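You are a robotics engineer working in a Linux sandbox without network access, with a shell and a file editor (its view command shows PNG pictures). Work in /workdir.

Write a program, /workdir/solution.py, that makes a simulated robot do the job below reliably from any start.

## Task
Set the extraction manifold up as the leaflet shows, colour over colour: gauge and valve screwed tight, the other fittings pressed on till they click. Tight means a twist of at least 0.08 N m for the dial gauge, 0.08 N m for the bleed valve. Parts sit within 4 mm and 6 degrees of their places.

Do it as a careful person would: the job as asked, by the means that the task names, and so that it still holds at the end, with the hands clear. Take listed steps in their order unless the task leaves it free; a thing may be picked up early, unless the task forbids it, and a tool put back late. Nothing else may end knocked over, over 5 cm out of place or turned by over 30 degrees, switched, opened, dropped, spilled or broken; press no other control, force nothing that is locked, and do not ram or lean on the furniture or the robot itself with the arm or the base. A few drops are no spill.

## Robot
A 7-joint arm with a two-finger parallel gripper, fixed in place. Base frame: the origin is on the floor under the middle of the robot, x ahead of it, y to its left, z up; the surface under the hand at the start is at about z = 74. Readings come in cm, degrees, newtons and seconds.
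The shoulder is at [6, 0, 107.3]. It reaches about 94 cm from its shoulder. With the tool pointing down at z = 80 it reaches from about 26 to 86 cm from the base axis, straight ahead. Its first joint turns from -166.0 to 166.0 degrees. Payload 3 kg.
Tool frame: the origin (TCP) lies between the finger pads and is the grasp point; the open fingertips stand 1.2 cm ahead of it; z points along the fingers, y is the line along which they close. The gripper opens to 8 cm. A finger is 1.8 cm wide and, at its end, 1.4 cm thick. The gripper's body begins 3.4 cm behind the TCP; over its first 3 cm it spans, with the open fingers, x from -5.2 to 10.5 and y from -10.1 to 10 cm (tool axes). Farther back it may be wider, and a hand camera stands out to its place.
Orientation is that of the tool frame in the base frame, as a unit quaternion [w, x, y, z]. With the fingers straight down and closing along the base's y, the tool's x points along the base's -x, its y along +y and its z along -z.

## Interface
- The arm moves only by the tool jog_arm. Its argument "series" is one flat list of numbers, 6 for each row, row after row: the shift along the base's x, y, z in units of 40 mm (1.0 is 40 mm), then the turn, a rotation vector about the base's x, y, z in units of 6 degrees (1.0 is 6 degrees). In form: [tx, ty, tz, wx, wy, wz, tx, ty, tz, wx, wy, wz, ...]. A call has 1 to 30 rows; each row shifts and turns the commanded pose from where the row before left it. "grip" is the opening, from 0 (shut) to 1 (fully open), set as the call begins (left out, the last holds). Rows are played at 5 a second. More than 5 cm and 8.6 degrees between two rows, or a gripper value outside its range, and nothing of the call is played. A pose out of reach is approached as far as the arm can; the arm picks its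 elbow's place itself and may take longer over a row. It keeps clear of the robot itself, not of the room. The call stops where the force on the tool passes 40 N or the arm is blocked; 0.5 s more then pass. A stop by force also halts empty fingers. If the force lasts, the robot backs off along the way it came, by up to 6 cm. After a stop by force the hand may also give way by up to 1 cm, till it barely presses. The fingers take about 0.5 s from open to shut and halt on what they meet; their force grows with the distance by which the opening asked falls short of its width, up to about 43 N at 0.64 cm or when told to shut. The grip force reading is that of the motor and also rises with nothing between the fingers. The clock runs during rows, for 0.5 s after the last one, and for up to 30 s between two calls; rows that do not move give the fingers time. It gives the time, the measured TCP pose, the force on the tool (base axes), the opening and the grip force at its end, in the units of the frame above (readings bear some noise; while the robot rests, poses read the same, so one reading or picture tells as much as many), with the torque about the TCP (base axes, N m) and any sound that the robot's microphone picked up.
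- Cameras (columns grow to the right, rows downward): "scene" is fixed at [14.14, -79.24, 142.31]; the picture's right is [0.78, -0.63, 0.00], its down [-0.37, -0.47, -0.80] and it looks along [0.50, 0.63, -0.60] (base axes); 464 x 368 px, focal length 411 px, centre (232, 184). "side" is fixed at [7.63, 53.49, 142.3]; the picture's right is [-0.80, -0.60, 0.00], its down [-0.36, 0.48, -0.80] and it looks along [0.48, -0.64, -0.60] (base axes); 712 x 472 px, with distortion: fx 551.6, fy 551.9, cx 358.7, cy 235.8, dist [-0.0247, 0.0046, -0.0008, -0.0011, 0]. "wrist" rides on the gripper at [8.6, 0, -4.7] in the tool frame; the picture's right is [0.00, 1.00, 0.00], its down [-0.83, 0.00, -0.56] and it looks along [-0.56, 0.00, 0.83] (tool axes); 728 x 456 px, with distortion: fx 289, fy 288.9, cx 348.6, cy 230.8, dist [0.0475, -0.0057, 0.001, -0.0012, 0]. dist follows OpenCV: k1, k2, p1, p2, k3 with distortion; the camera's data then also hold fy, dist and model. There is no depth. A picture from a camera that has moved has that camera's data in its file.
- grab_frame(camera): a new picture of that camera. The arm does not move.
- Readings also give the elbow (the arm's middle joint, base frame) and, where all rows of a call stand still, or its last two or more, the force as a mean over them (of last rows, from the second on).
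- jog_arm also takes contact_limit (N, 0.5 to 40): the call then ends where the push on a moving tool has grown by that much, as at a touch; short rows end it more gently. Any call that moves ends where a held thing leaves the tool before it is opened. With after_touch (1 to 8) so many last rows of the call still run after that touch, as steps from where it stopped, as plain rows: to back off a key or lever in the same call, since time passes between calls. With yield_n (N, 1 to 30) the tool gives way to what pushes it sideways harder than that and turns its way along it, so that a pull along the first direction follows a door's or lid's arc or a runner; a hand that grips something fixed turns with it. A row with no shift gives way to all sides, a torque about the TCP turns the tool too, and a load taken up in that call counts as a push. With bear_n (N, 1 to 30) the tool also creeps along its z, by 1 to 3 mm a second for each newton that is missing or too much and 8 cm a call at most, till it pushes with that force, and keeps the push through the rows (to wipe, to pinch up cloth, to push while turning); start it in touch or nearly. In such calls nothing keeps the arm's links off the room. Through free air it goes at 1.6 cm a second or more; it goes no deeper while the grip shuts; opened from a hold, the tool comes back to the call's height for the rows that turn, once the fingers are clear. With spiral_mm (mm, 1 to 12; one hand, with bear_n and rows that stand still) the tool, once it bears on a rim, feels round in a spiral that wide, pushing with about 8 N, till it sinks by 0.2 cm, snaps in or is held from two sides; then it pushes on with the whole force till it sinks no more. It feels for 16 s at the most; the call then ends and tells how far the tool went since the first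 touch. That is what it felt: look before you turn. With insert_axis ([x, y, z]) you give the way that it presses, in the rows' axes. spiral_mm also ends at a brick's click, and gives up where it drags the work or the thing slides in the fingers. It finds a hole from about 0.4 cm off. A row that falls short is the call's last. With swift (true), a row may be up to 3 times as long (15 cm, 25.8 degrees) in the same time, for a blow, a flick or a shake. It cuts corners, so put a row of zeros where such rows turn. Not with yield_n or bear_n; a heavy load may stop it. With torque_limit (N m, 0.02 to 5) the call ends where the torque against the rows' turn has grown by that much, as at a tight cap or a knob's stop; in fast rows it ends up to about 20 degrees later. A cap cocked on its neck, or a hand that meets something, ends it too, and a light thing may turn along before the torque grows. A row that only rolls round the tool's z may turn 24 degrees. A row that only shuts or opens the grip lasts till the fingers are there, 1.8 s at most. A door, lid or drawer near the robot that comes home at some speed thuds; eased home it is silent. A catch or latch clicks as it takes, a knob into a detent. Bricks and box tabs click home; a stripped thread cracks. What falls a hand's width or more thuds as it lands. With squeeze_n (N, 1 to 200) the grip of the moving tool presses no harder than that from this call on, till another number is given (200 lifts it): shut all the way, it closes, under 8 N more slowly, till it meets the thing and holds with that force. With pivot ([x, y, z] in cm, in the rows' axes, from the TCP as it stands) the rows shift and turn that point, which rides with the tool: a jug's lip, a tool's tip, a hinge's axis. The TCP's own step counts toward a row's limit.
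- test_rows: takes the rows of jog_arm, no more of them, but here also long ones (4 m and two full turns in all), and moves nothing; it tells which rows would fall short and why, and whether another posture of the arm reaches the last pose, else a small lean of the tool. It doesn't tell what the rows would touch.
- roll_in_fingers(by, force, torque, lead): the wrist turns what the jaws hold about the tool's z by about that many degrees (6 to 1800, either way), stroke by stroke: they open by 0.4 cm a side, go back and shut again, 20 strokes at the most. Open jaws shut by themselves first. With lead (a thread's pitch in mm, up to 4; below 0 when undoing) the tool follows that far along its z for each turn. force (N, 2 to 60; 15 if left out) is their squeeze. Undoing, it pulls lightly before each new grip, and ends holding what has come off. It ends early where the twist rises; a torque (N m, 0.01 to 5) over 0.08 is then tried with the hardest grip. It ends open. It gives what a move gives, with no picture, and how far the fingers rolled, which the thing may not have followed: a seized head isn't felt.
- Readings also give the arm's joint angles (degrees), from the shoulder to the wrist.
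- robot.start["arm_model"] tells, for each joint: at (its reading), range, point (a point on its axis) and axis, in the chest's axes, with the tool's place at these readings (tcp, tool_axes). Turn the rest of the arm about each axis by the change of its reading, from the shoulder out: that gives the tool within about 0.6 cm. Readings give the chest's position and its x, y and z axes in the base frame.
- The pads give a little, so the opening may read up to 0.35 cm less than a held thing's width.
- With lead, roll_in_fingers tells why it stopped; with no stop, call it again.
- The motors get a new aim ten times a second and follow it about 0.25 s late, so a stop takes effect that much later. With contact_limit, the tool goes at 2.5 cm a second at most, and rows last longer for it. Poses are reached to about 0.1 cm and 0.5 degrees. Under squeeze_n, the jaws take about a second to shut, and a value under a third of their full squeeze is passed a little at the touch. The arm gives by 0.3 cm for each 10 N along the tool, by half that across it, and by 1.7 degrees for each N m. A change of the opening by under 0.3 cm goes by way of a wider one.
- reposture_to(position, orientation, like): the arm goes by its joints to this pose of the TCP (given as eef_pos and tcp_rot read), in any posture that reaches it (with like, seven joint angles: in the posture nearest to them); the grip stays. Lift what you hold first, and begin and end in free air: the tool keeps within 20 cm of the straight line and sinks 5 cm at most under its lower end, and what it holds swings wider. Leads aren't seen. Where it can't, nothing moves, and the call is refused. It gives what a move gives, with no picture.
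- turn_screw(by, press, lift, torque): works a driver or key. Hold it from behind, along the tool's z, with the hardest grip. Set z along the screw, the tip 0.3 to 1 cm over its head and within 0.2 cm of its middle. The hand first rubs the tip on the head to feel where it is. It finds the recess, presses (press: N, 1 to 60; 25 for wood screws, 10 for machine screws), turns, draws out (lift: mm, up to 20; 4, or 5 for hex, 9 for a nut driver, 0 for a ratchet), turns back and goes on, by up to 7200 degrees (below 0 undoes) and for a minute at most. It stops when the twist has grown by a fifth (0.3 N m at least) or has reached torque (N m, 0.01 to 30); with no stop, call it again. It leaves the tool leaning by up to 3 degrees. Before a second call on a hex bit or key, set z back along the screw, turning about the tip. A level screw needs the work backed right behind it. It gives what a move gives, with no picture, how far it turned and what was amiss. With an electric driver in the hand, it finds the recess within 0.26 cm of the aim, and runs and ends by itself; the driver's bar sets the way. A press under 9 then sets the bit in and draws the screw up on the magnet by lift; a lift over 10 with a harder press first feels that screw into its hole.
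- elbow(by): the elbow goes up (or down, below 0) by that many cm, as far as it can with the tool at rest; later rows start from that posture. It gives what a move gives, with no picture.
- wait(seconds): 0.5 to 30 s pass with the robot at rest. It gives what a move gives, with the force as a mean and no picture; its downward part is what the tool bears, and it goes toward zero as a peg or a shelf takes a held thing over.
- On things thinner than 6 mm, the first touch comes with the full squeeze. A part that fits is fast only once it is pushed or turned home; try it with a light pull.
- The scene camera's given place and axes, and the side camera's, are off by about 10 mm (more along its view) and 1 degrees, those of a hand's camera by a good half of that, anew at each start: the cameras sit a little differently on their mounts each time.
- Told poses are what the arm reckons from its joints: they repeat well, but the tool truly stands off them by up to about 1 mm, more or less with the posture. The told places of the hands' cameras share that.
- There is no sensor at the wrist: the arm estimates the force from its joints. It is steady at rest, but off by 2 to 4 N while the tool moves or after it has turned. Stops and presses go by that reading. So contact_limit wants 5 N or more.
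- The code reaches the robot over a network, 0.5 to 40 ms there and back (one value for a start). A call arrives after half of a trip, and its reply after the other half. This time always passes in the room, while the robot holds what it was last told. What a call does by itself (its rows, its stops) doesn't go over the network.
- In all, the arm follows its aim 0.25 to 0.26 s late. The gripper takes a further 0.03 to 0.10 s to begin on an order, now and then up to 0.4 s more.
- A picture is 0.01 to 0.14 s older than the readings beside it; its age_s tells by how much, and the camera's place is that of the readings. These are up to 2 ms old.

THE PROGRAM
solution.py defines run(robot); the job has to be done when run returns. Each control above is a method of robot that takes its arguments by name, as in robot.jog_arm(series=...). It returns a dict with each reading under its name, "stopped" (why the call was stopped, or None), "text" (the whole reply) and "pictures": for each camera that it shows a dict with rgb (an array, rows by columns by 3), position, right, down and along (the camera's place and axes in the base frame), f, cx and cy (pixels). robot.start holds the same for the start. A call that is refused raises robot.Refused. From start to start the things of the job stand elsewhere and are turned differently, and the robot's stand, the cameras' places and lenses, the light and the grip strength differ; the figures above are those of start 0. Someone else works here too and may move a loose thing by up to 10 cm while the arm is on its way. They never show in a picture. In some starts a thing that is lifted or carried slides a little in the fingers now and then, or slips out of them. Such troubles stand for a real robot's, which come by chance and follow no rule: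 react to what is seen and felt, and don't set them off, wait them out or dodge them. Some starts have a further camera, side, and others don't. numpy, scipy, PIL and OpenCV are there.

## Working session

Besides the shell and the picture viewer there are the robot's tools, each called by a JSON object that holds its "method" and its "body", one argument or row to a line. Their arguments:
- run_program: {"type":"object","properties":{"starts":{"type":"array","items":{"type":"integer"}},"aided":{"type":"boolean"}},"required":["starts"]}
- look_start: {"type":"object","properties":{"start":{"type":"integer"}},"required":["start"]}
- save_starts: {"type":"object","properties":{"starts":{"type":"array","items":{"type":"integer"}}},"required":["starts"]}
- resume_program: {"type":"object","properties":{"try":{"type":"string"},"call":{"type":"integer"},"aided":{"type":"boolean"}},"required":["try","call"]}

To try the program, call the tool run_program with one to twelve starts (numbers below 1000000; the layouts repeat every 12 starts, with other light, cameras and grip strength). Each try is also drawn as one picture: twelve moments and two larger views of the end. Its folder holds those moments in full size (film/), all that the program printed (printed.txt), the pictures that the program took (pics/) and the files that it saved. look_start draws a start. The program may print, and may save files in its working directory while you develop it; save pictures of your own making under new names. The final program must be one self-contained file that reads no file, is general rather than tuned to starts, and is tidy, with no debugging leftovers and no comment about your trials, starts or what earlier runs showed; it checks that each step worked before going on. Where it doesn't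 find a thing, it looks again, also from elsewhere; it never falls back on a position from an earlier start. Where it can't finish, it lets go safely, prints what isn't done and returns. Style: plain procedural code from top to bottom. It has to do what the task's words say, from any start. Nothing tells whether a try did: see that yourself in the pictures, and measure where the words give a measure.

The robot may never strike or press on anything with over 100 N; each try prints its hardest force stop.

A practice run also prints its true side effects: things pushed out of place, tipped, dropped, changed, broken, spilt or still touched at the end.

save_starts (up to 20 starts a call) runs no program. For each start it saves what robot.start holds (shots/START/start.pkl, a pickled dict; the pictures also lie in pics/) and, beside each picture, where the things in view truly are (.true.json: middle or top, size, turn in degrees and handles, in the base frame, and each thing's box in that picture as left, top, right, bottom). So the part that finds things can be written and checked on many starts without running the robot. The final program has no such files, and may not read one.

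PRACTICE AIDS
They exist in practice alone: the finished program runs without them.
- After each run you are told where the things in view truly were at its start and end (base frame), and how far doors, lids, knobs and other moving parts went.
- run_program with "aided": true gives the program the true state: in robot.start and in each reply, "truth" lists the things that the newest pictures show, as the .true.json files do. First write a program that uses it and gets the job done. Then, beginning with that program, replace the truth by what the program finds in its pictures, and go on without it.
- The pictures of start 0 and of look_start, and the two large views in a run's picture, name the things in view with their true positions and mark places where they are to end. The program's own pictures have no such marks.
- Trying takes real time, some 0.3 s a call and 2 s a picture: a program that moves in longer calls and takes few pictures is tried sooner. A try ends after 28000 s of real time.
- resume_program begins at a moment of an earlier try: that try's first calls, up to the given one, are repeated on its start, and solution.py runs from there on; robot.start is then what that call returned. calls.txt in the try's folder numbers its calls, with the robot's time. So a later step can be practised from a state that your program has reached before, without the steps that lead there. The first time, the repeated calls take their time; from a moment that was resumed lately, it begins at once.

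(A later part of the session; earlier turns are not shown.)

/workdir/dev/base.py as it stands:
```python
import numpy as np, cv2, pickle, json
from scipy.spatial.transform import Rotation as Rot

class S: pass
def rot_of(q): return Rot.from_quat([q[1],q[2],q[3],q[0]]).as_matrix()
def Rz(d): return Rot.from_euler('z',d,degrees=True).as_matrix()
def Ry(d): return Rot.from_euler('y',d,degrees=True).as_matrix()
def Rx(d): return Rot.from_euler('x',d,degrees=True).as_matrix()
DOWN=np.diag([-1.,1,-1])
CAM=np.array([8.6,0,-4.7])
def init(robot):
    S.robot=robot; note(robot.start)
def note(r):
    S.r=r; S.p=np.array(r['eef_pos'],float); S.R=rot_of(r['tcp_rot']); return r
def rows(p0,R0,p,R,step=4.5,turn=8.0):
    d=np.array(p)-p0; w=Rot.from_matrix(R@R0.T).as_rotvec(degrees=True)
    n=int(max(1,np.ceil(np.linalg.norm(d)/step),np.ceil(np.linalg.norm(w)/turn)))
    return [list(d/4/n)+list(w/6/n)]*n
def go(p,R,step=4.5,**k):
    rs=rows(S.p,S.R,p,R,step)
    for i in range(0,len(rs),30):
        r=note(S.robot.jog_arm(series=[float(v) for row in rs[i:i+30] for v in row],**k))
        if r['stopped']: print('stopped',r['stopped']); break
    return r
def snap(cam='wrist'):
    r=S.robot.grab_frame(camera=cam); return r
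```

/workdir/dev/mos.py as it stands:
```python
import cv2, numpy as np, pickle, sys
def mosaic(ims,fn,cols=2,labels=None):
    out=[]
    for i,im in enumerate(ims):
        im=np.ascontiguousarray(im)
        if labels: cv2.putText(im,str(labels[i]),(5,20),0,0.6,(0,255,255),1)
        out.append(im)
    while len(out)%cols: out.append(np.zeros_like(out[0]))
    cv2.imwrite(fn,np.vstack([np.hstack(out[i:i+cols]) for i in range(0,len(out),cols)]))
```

View /workdir/v/lid.png

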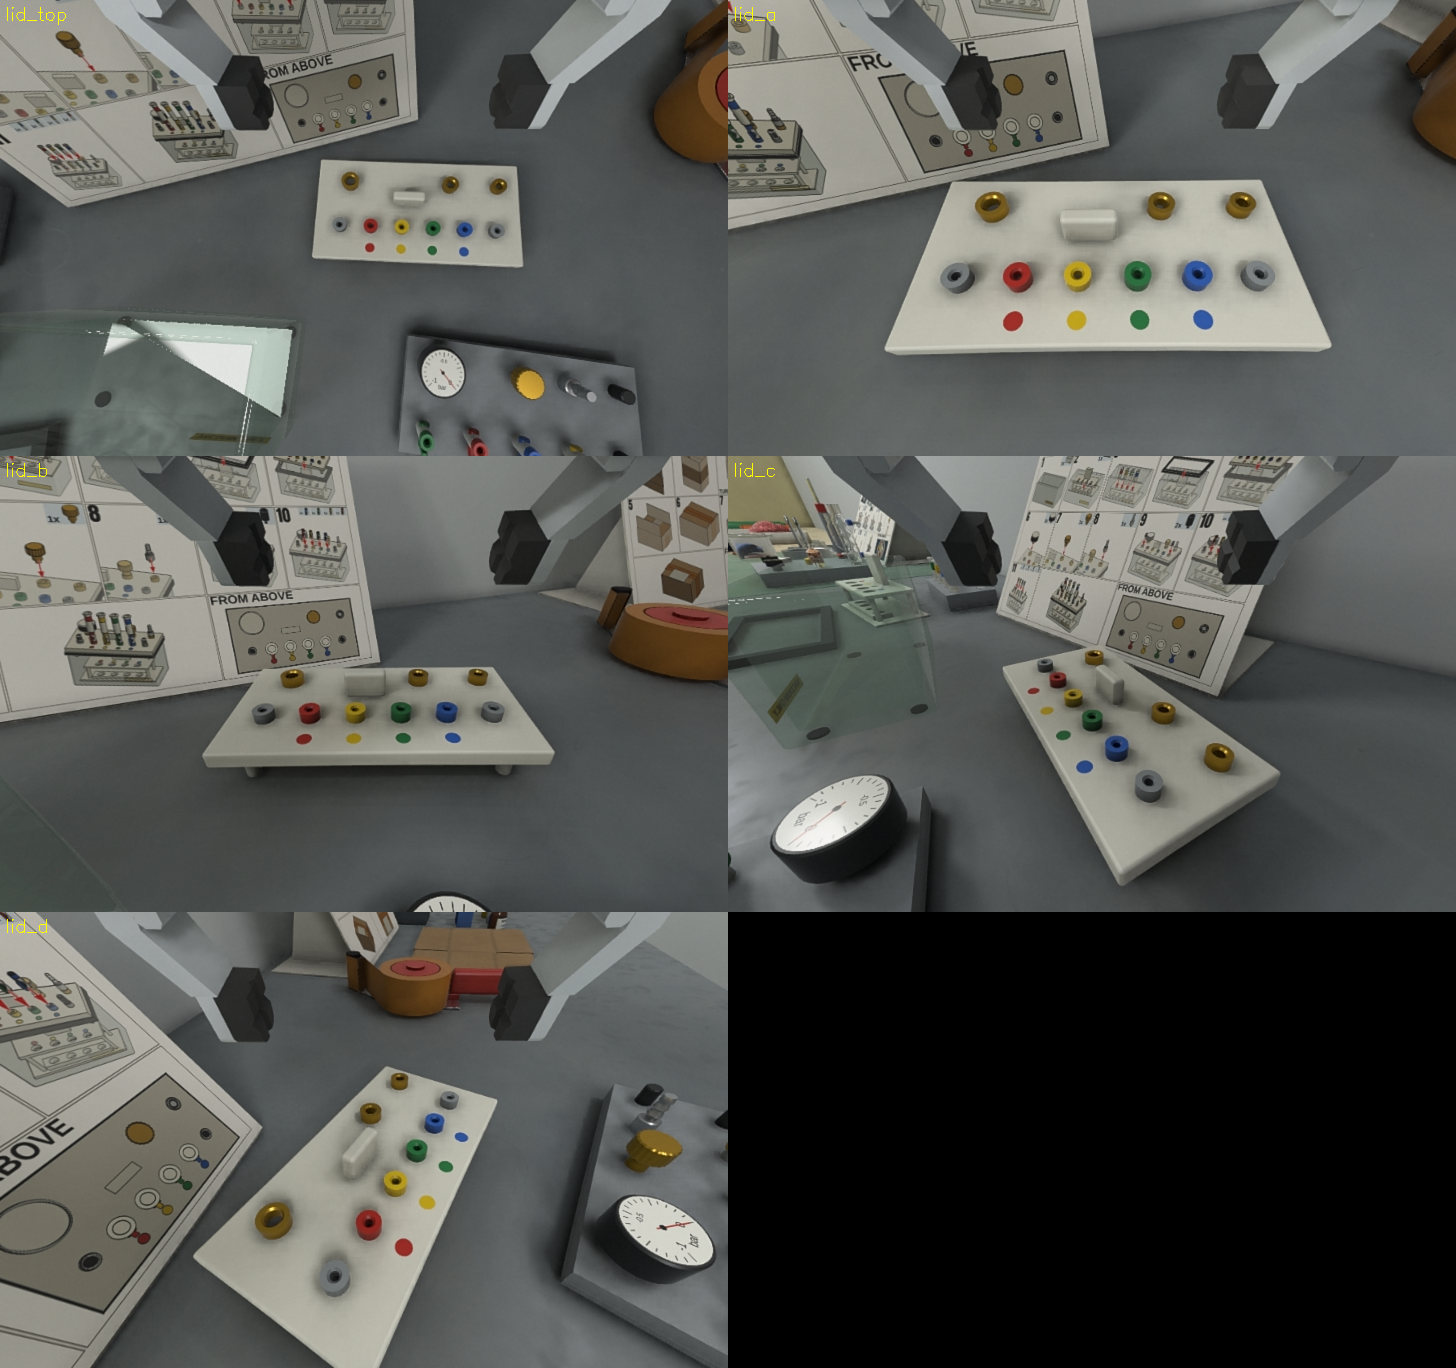

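View /workdir/v/fit.png

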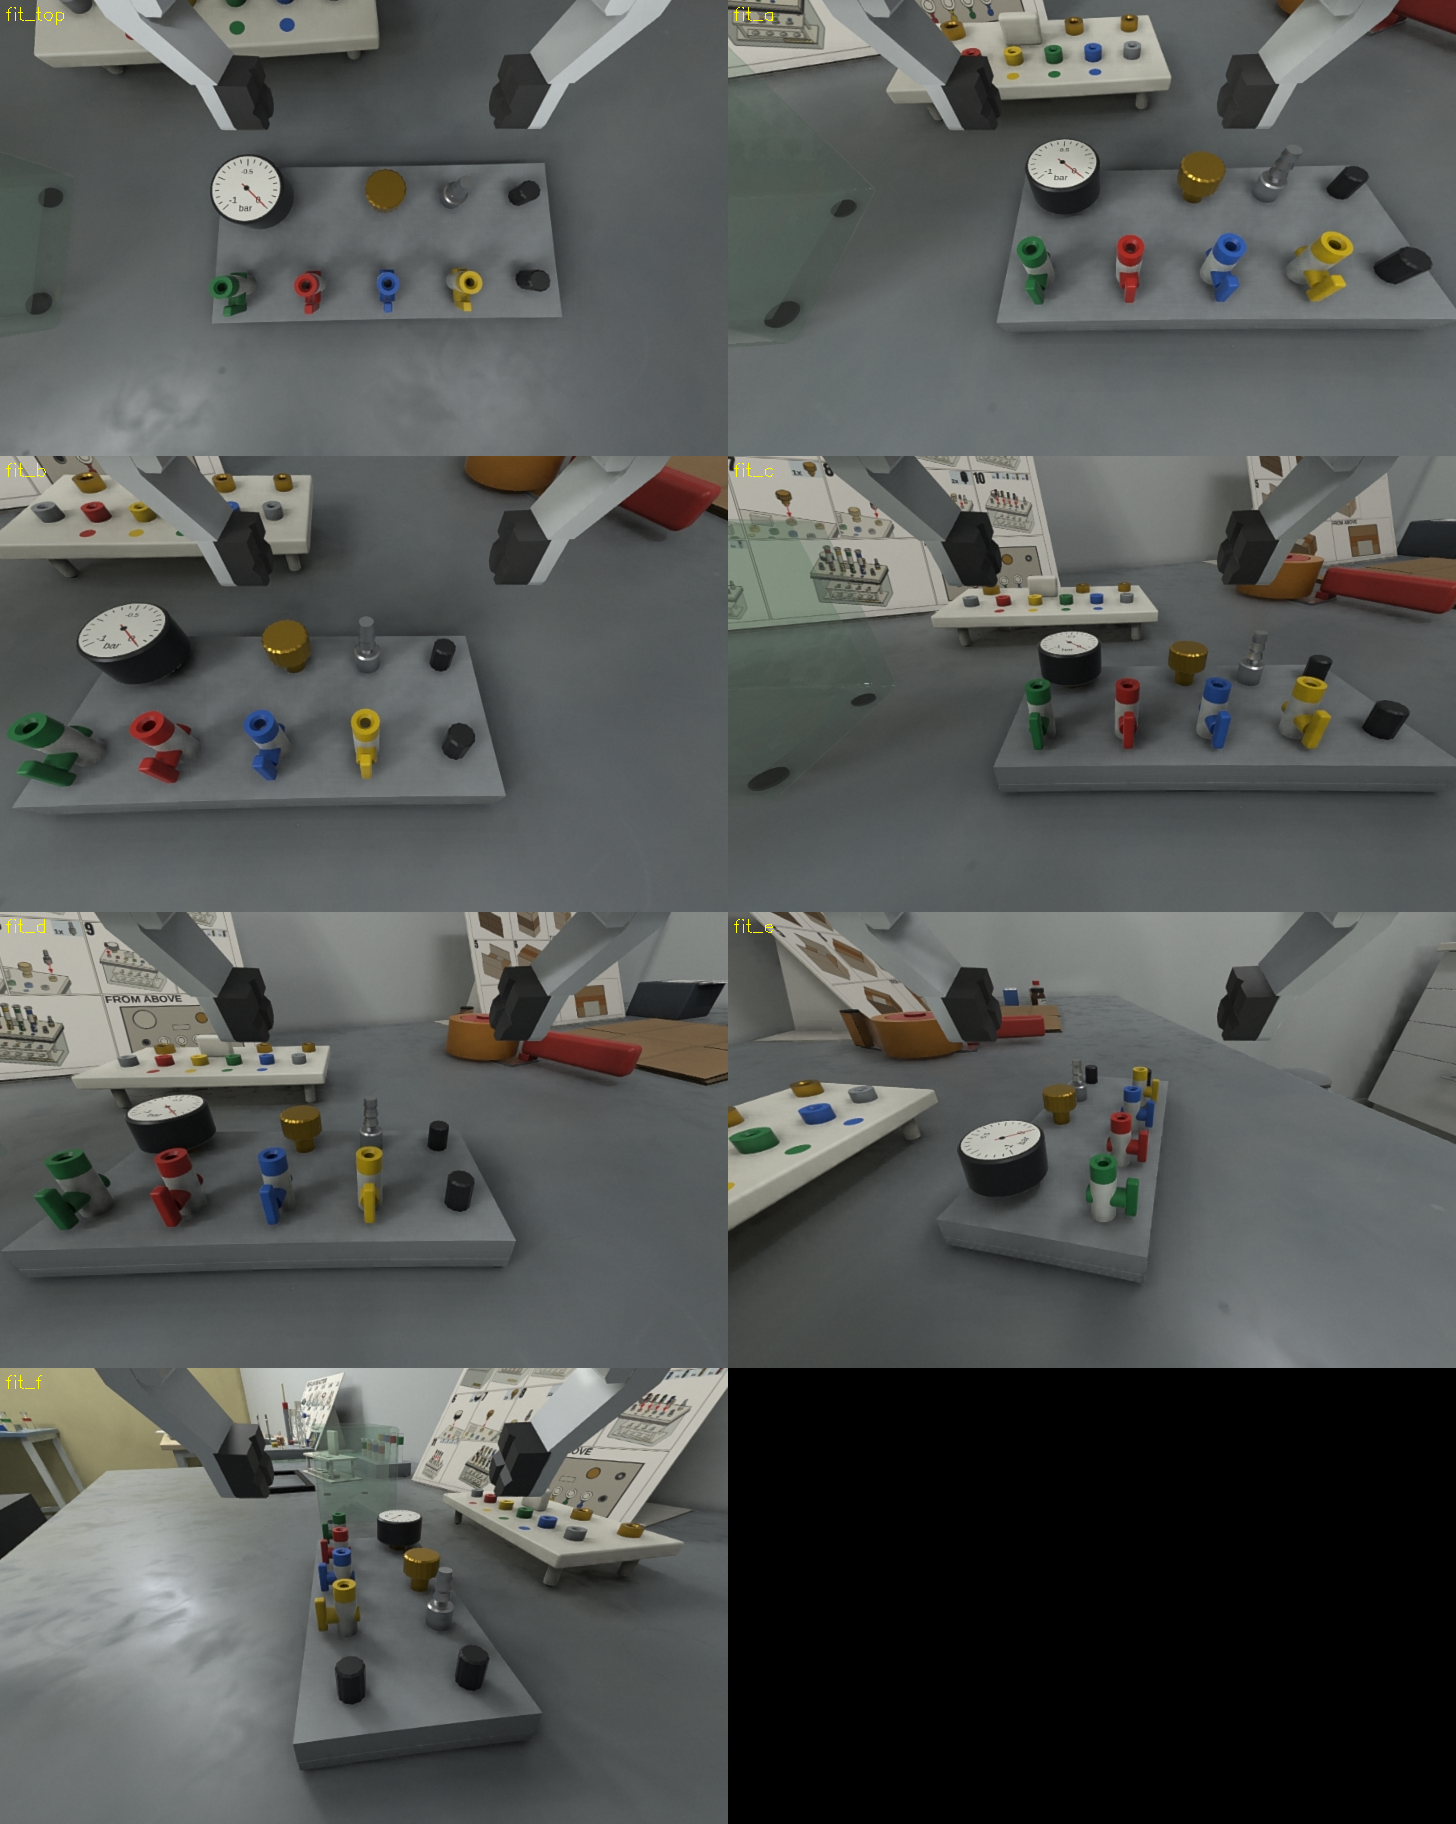

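View /workdir/v/tank.png

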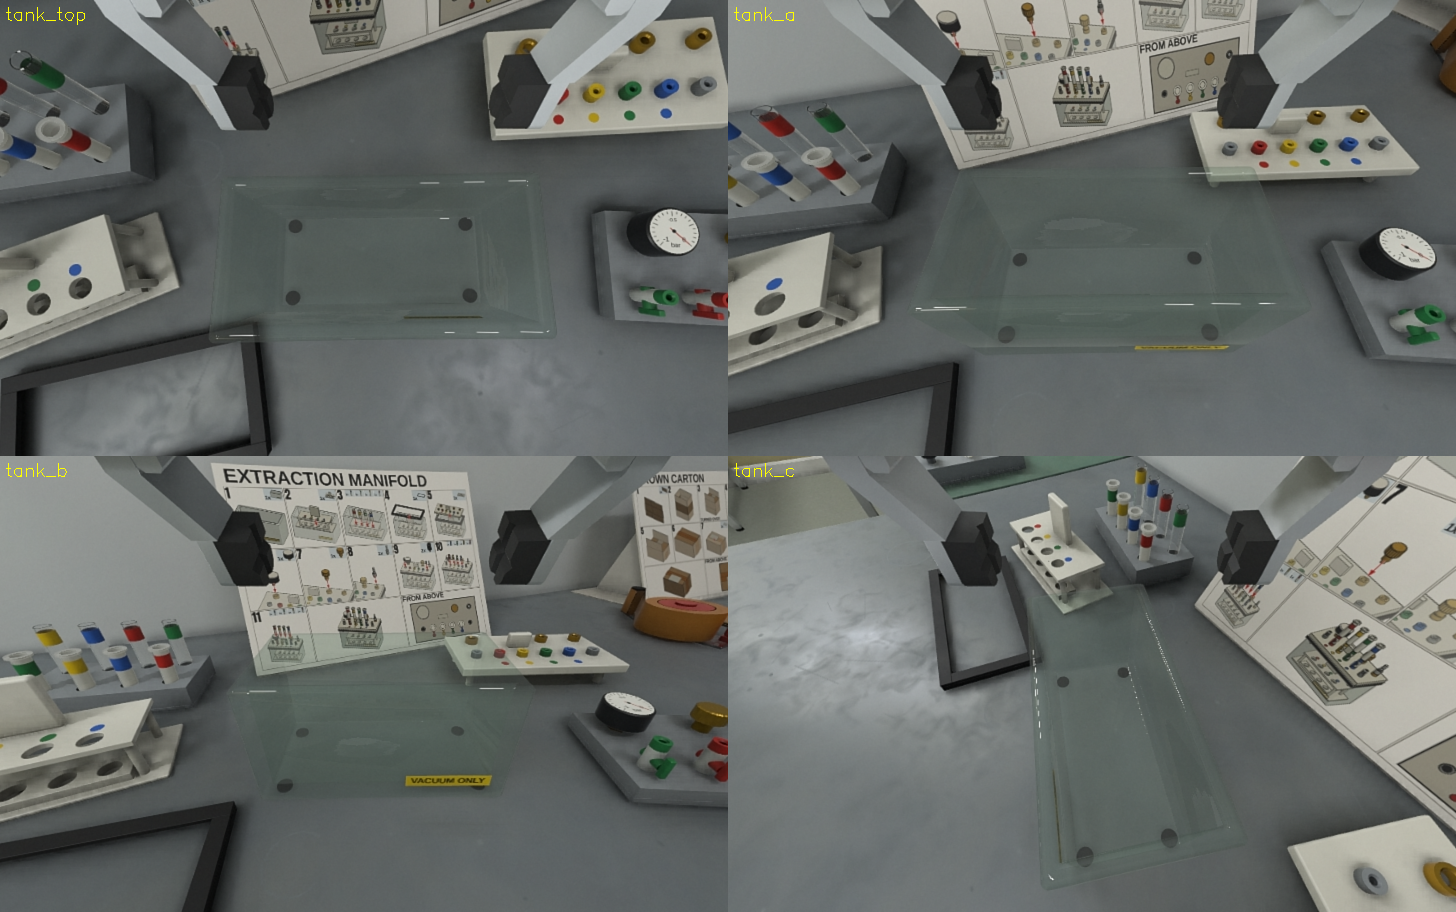

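View /workdir/v/rack.png

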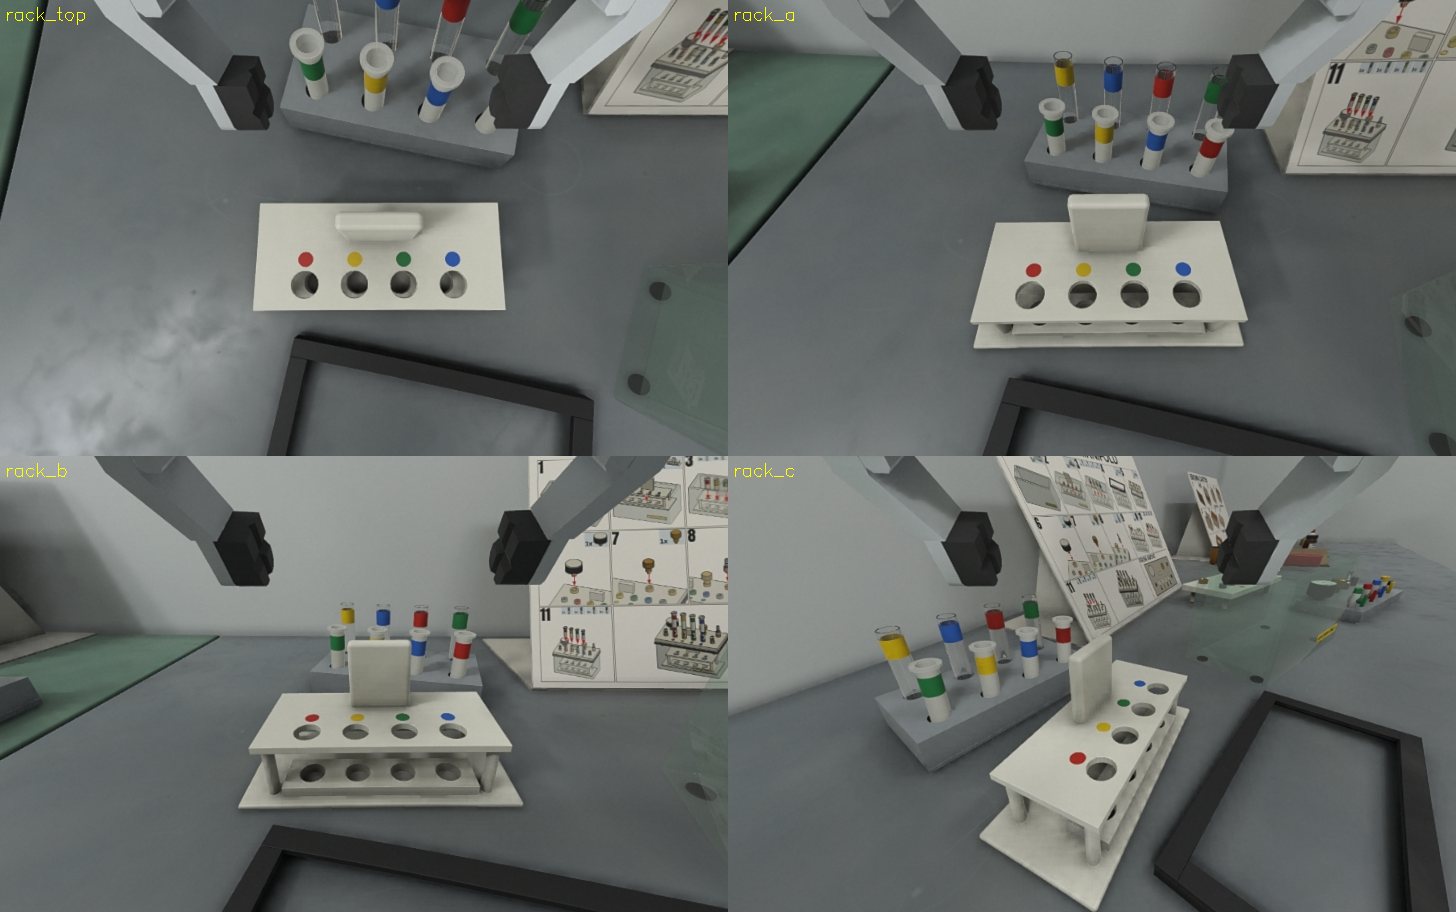

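View /workdir/v/tube.png

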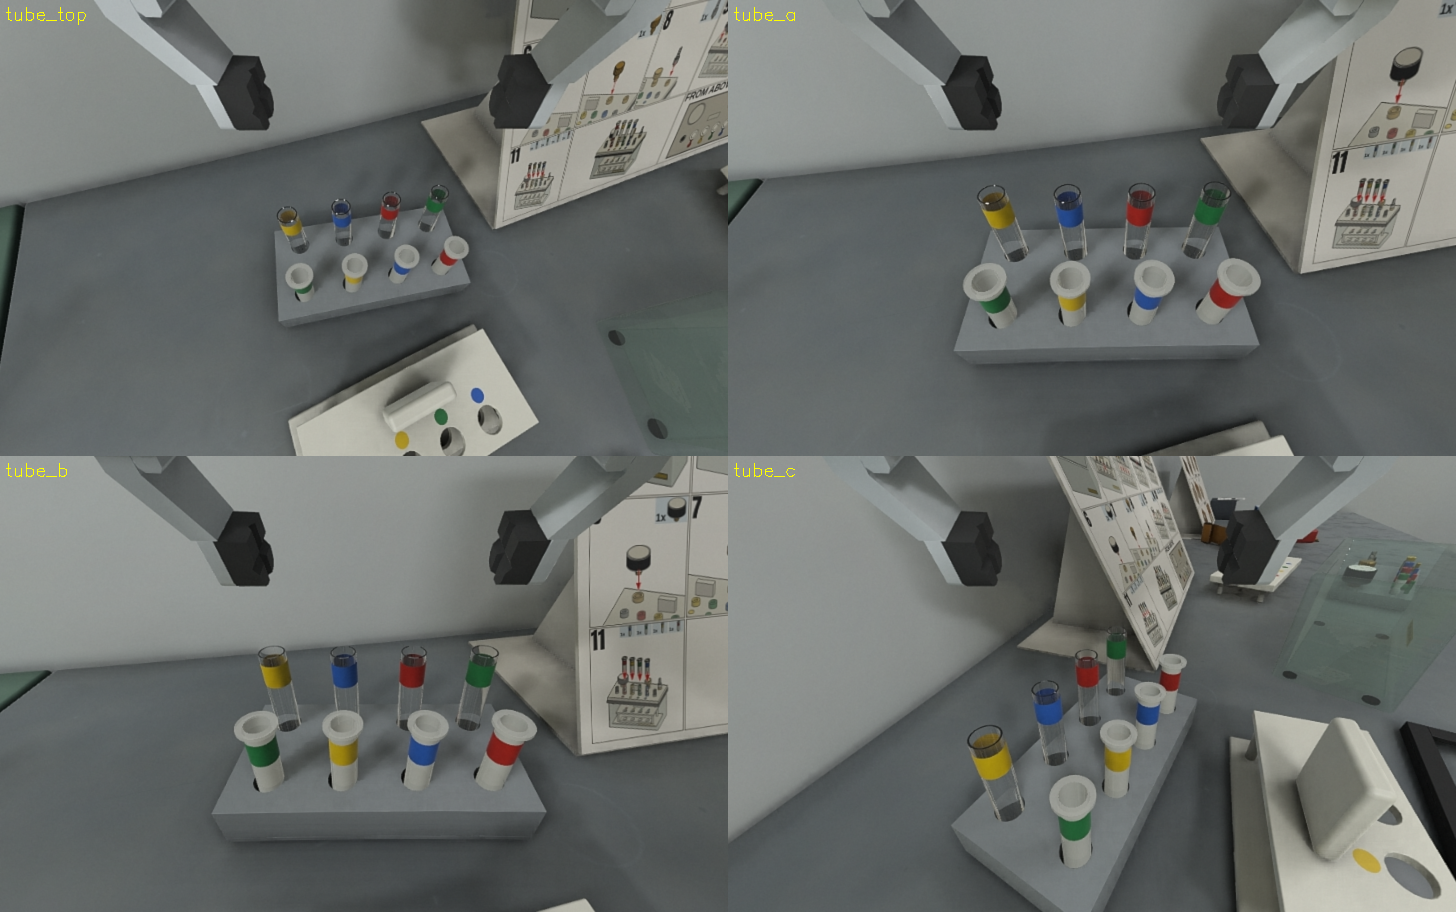

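View /workdir/v/gas.png

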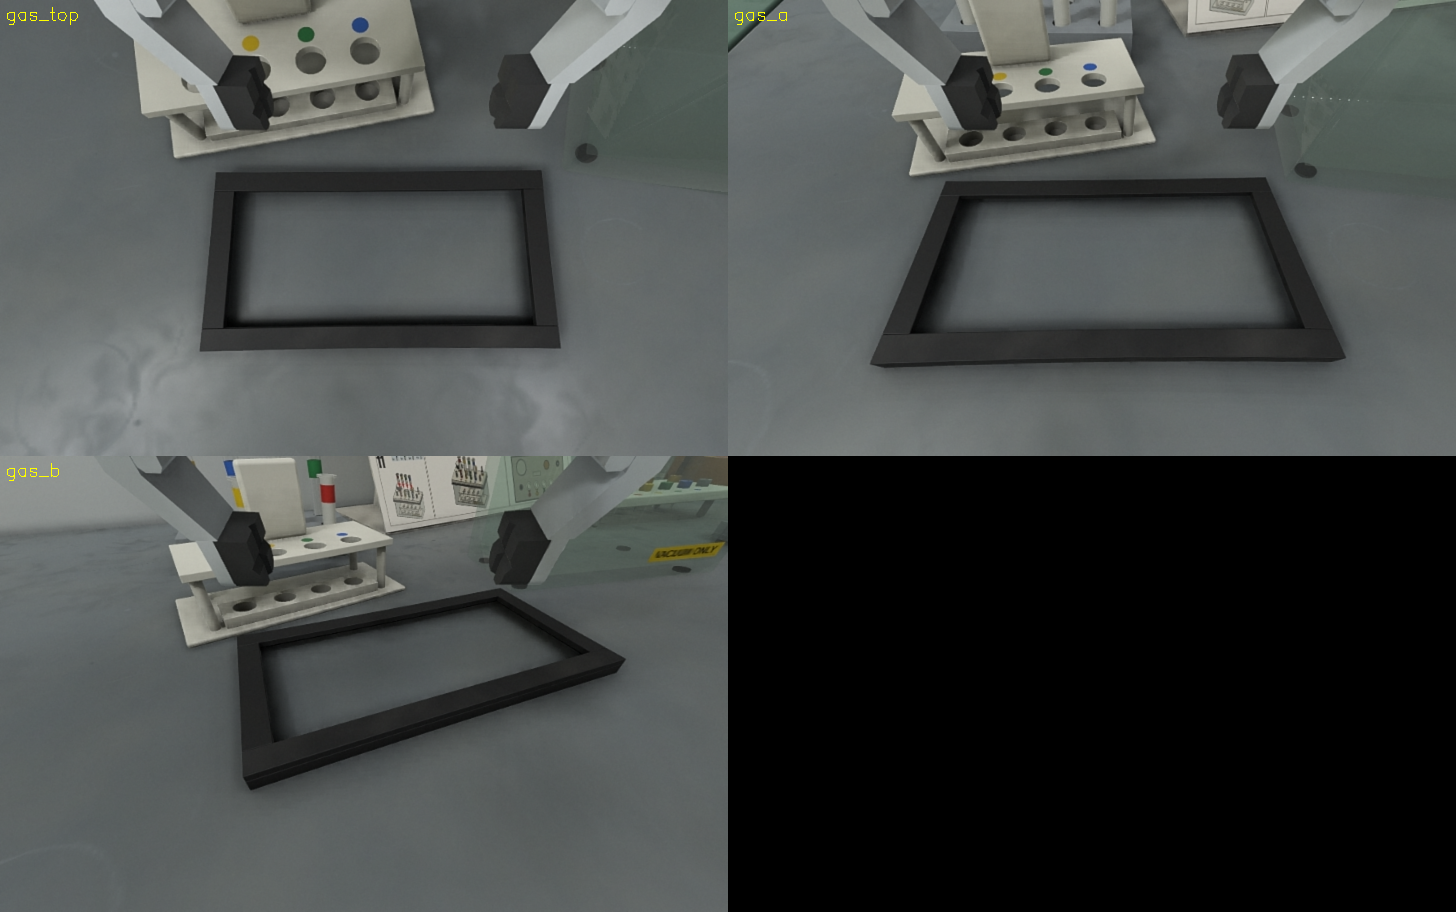

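```bash
cd /workdir; cat > dev/chk.py <<'EOF'
import sys; sys.path.insert(0,'dev')
from base import *
np.set_printoptions(precision=3,suppress=True,linewidth=200)
for s in range(12):
    d=pickle.load(open(f'shots/{s}/start.pkl','rb'))
    w=d['pictures']['wrist']; R=rot_of(d['tcp_rot']); p=np.array(d['eef_pos'])
    print(s,p,d['tcp_rot'],R.T@(w['position']-p),R.T@w['along'],w['f'],w['fy'],w['cx'],w['cy'],w['dist'],d['chest position'],d['arm_model']['point'][0])
ims=[]
for s in range(12):
    im=cv2.imread(f'shots/{s}/pics/000_wrist.png')[::-1,::-1][:170]
    ims.append(im)
from mos import mosaic
mosaic(ims,'v/fingers.png',2,list(range(12)))
EOF
python3 dev/chk.py
```

```text
0 [ 40.97  -0.84 106.62] [0.0, -0.001, 1.0, 0.0] [ 8.57   0.037 -4.68 ] [-0.564 -0.002  0.826] 289.0 288.9 348.6 230.8 [ 0.048 -0.006  0.001 -0.001  0.   ] [-0.01, 0.01, 107.32] [6.0, 0.0, 0.0]
1 [ 35.51 -19.64 106.01] [0.001, 0.001, 1.0, 0.0] [ 8.581  0.003 -4.657] [-0.562 -0.001  0.827] 289.0 288.9 348.6 230.8 [ 0.048 -0.006  0.001 -0.001  0.   ] [0.01, 0.01, 107.28] [6.0, 0.0, 0.0]
2 [ 42.27   7.55 111.06] [0.0, 0.0, 1.0, 0.0] [ 8.62  0.01 -4.67] [-0.562 -0.     0.827] 289.0 288.9 348.6 230.8 [ 0.048 -0.006  0.001 -0.001  0.   ] [-0.01, -0.0, 107.3] [6.0, 0.0, 0.0]
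3 [ 52.52  -6.25 103.02] [0.0, -0.001, 1.0, 0.001] [ 8.57   0.016 -4.67 ] [-0.562 -0.     0.827] 289.0 288.9 348.6 230.8 [ 0.048 -0.006  0.001 -0.001  0.   ] [0.01, 0.0, 107.3] [6.0, 0.0, 0.0]
4 [ 31.67 -36.77 107.98] [0.0, 0.0, 1.0, 0.0] [ 8.55 -0.01 -4.65] [-0.562  0.002  0.827] 289.0 288.9 348.6 230.8 [ 0.048 -0.006  0.001 -0.001  0.   ] [-0.01, 0.01, 107.31] [6.0, 0.0, 0.0]
5 [ 47.25  11.15 103.34] [0.001, -0.001, 1.0, 0.0] [ 8.611  0.027 -4.677] [-0.562 -0.     0.827] 289.0 288.9 348.6 230.8 [ 0.048 -0.006  0.001 -0.001  0.   ] [0.01, 0.0, 107.28] [6.0, 0.0, 0.0]
6 [ 41.4  -21.19 103.13] [0.0, 0.0, 1.0, 0.0] [ 8.55  0.02 -4.67] [-0.563  0.002  0.827] 289.0 288.9 348.6 230.8 [ 0.048 -0.006  0.001 -0.001  0.   ] [-0.02, 0.02, 107.29] [6.0, 0.0, 0.0]
7 [ 48.23  -9.19 105.74] [0.0, 0.0, 1.0, 0.0] [ 8.6   0.01 -4.72] [-0.562  0.     0.827] 289.0 288.9 348.6 230.8 [ 0.048 -0.006  0.001 -0.001  0.   ] [-0.01, 0.0, 107.32] [6.0, 0.0, 0.0]
8 [ 46.68  -3.37 103.86] [0.0, -0.001, 1.0, 0.0] [ 8.63   0.017 -4.66 ] [-0.562 -0.     0.827] 289.0 288.9 348.6 230.8 [ 0.048 -0.006  0.001 -0.001  0.   ] [-0.01, 0.0, 107.31] [6.0, 0.0, 0.0]
9 [ 34.89 -14.41 107.33] [0.001, 0.0, 1.0, -0.001] [ 8.601  0.001 -4.687] [-0.56  -0.001  0.828] 289.0 288.9 348.6 230.8 [ 0.048 -0.006  0.001 -0.001  0.   ] [-0.01, 0.01, 107.29] [6.0, 0.0, 0.0]
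10 [ 43.84 -14.41 106.02] [0.0, 0.0, 1.0, 0.0] [ 8.55  0.   -4.67] [-0.562 -0.     0.827] 289.0 288.9 348.6 230.8 [ 0.048 -0.006  0.001 -0.001  0.   ] [0.01, -0.01, 107.31] [6.0, 0.0, 0.0]
11 [ 43.99  20.43 107.13] [-0.001, 0.0, 1.0, 0.0] [ 8.619  0.01  -4.703] [-0.563 -0.     0.826] 289.0 288.9 348.6 230.8 [ 0.048 -0.006  0.001 -0.001  0.   ] [0.01, -0.02, 107.3] [6.0, 0.0, 0.0]
```

View /workdir/v/fingers.png

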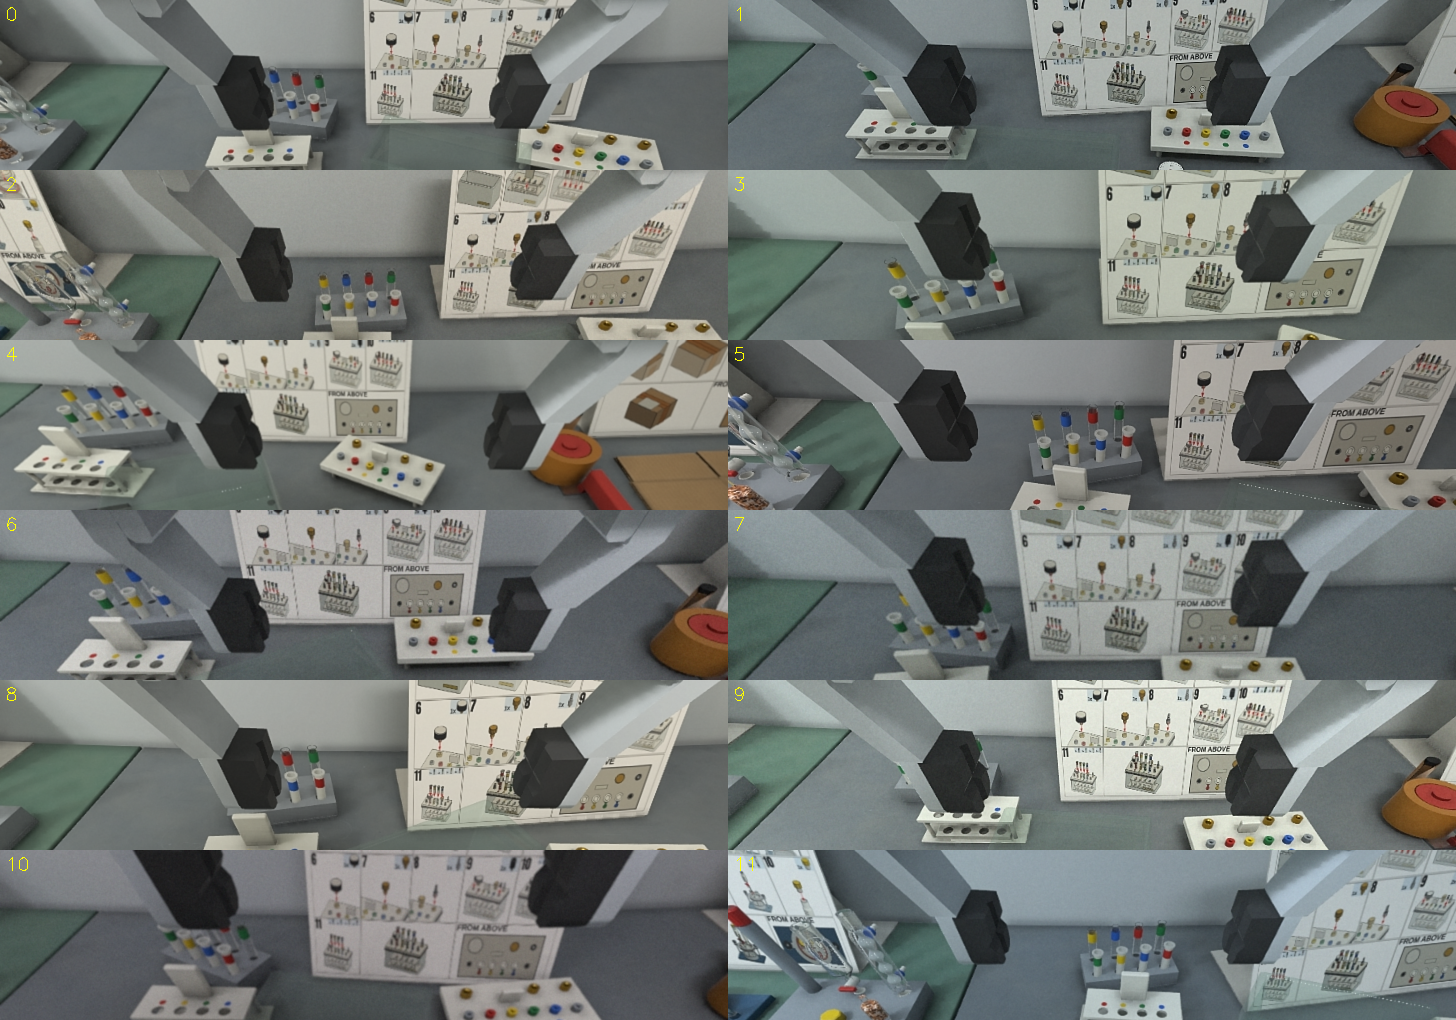

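```bash
cd /workdir; cat > dev/ba0.py <<'EOF'
import sys; sys.path.insert(0,'dev')
from base import *
from scipy.optimize import least_squares
np.set_printoptions(precision=3,suppress=True,linewidth=200)
L=pickle.load(open('runs/004_start0/views.pkl','rb'))
for v in L[:8]:
    w=v['pic']; print(v['R'].T@(w['position']-v['p']), v['R'].T@w['along'], v['R'].T@w['right'], w['age_s'])
A=np.array([np.r_[v['R'].T@(v['pic']['position']-v['p']),v['R'].T@v['pic']['along']] for v in L]); print(A.mean(0),A.std(0))
w=L[0]['pic']; K=np.array([[w['f'],0,w['cx']],[0,w['fy'],w['cy']],[0,0,1]]); D=w['dist']
def camR(w):
    M=np.c_[w['right'],w['down'],w['along']]; u,s,vt=np.linalg.svd(M); return u@vt
sift=cv2.SIFT_create(contrastThreshold=0.03)
F=[]
for v in L:
    g=cv2.cvtColor(v['pic']['rgb'],cv2.COLOR_RGB2GRAY)
    kp,de=sift.detectAndCompute(g,None)
    uv=np.array([k.pt for k in kp])
    F.append((cv2.undistortPoints(uv[:,None],K,D)[:,0],de,uv))
bf=cv2.BFMatcher()
M=[]
for i in range(len(L)):
    for j in range(i):
        for m,n in bf.knnMatch(F[i][1],F[j][1],k=2):
            if m.distance<0.6*n.distance and np.linalg.norm(F[i][2][m.queryIdx]-F[j][2][m.trainIdx])>6:
                M.append((i,j,*F[i][0][m.queryIdx],*F[j][0][m.trainIdx]))
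M=np.array(M); print(len(M))
I,J=M[:,0].astype(int),M[:,1].astype(int)
Rs=np.array([camR(v['pic']) for v in L]); Ps=np.array([v['pic']['position'] for v in L])
def res(x):
    R=Rs@Rot.from_rotvec(x[3:6]).as_matrix(); P=Ps+Rs@x[:3]
    a=np.einsum('nij,nj->ni',R[I],np.c_[M[:,2:4],np.ones(len(M))]); b=np.einsum('nij,nj->ni',R[J],np.c_[M[:,4:6],np.ones(len(M))])
    t=P[I]-P[J]; e=np.einsum('ni,ni->n',np.cross(a,b),t)
    return 289*e/np.sqrt((np.cross(a,t)**2).sum(1)+(np.cross(b,t)**2).sum(1))
x=np.zeros(6)
for fs in [5,2,1,0.5]:
    s=least_squares(res,x,loss='cauchy',f_scale=fs); x=s.x; r=res(x); print(x[:3],np.degrees(x[3:]),np.median(abs(r)),(abs(r)<1).mean())
EOF
python3 dev/ba0.py
```

```text
[ 8.554  0.007 -4.678] [-0.564 -0.001  0.826] [-0.     1.     0.001] 0.027
[ 8.559  0.021 -4.624] [-0.564 -0.001  0.826] [-0.001  1.     0.001] 0.039
[ 8.583  0.052 -4.687] [-0.563 -0.001  0.826] [-0.001  1.     0.   ] 0.049
[ 8.604  0.035 -4.664] [-0.563 -0.001  0.826] [-0.     1.     0.002] 0.027
[ 8.621  0.019 -4.691] [-0.562 -0.001  0.827] [-0.001  1.     0.001] 0.051
[ 8.547  0.006 -4.664] [-0.563  0.001  0.826] [-0.     1.    -0.001] 0.047
[ 8.565  0.059 -4.683] [-0.564 -0.     0.826] [-0.001  1.    -0.001] 0.047
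[ 8.587  0.054 -4.678] [-0.562 -0.001  0.827] [-0.001  1.     0.   ] 0.03
[ 8.579  0.023 -4.678 -0.563 -0.001  0.826] [0.032 0.017 0.021 0.001 0.001 0.001]
3926
[ 0.044 -0.155 -0.874] [ 0.029 -0.013  0.17 ] 1.924164211342632 0.47631176770249617
[ 0.105 -0.061 -0.858] [ 0.108 -0.159  0.259] 1.8954316246509069 0.4814060112073357
[ 0.115 -0.041 -0.851] [ 0.11  -0.19   0.279] 1.9100744588809768 0.4819154355578197
[ 0.113 -0.034 -0.847] [ 0.099 -0.197  0.286] 1.9063803308831795 0.4814060112073357
```

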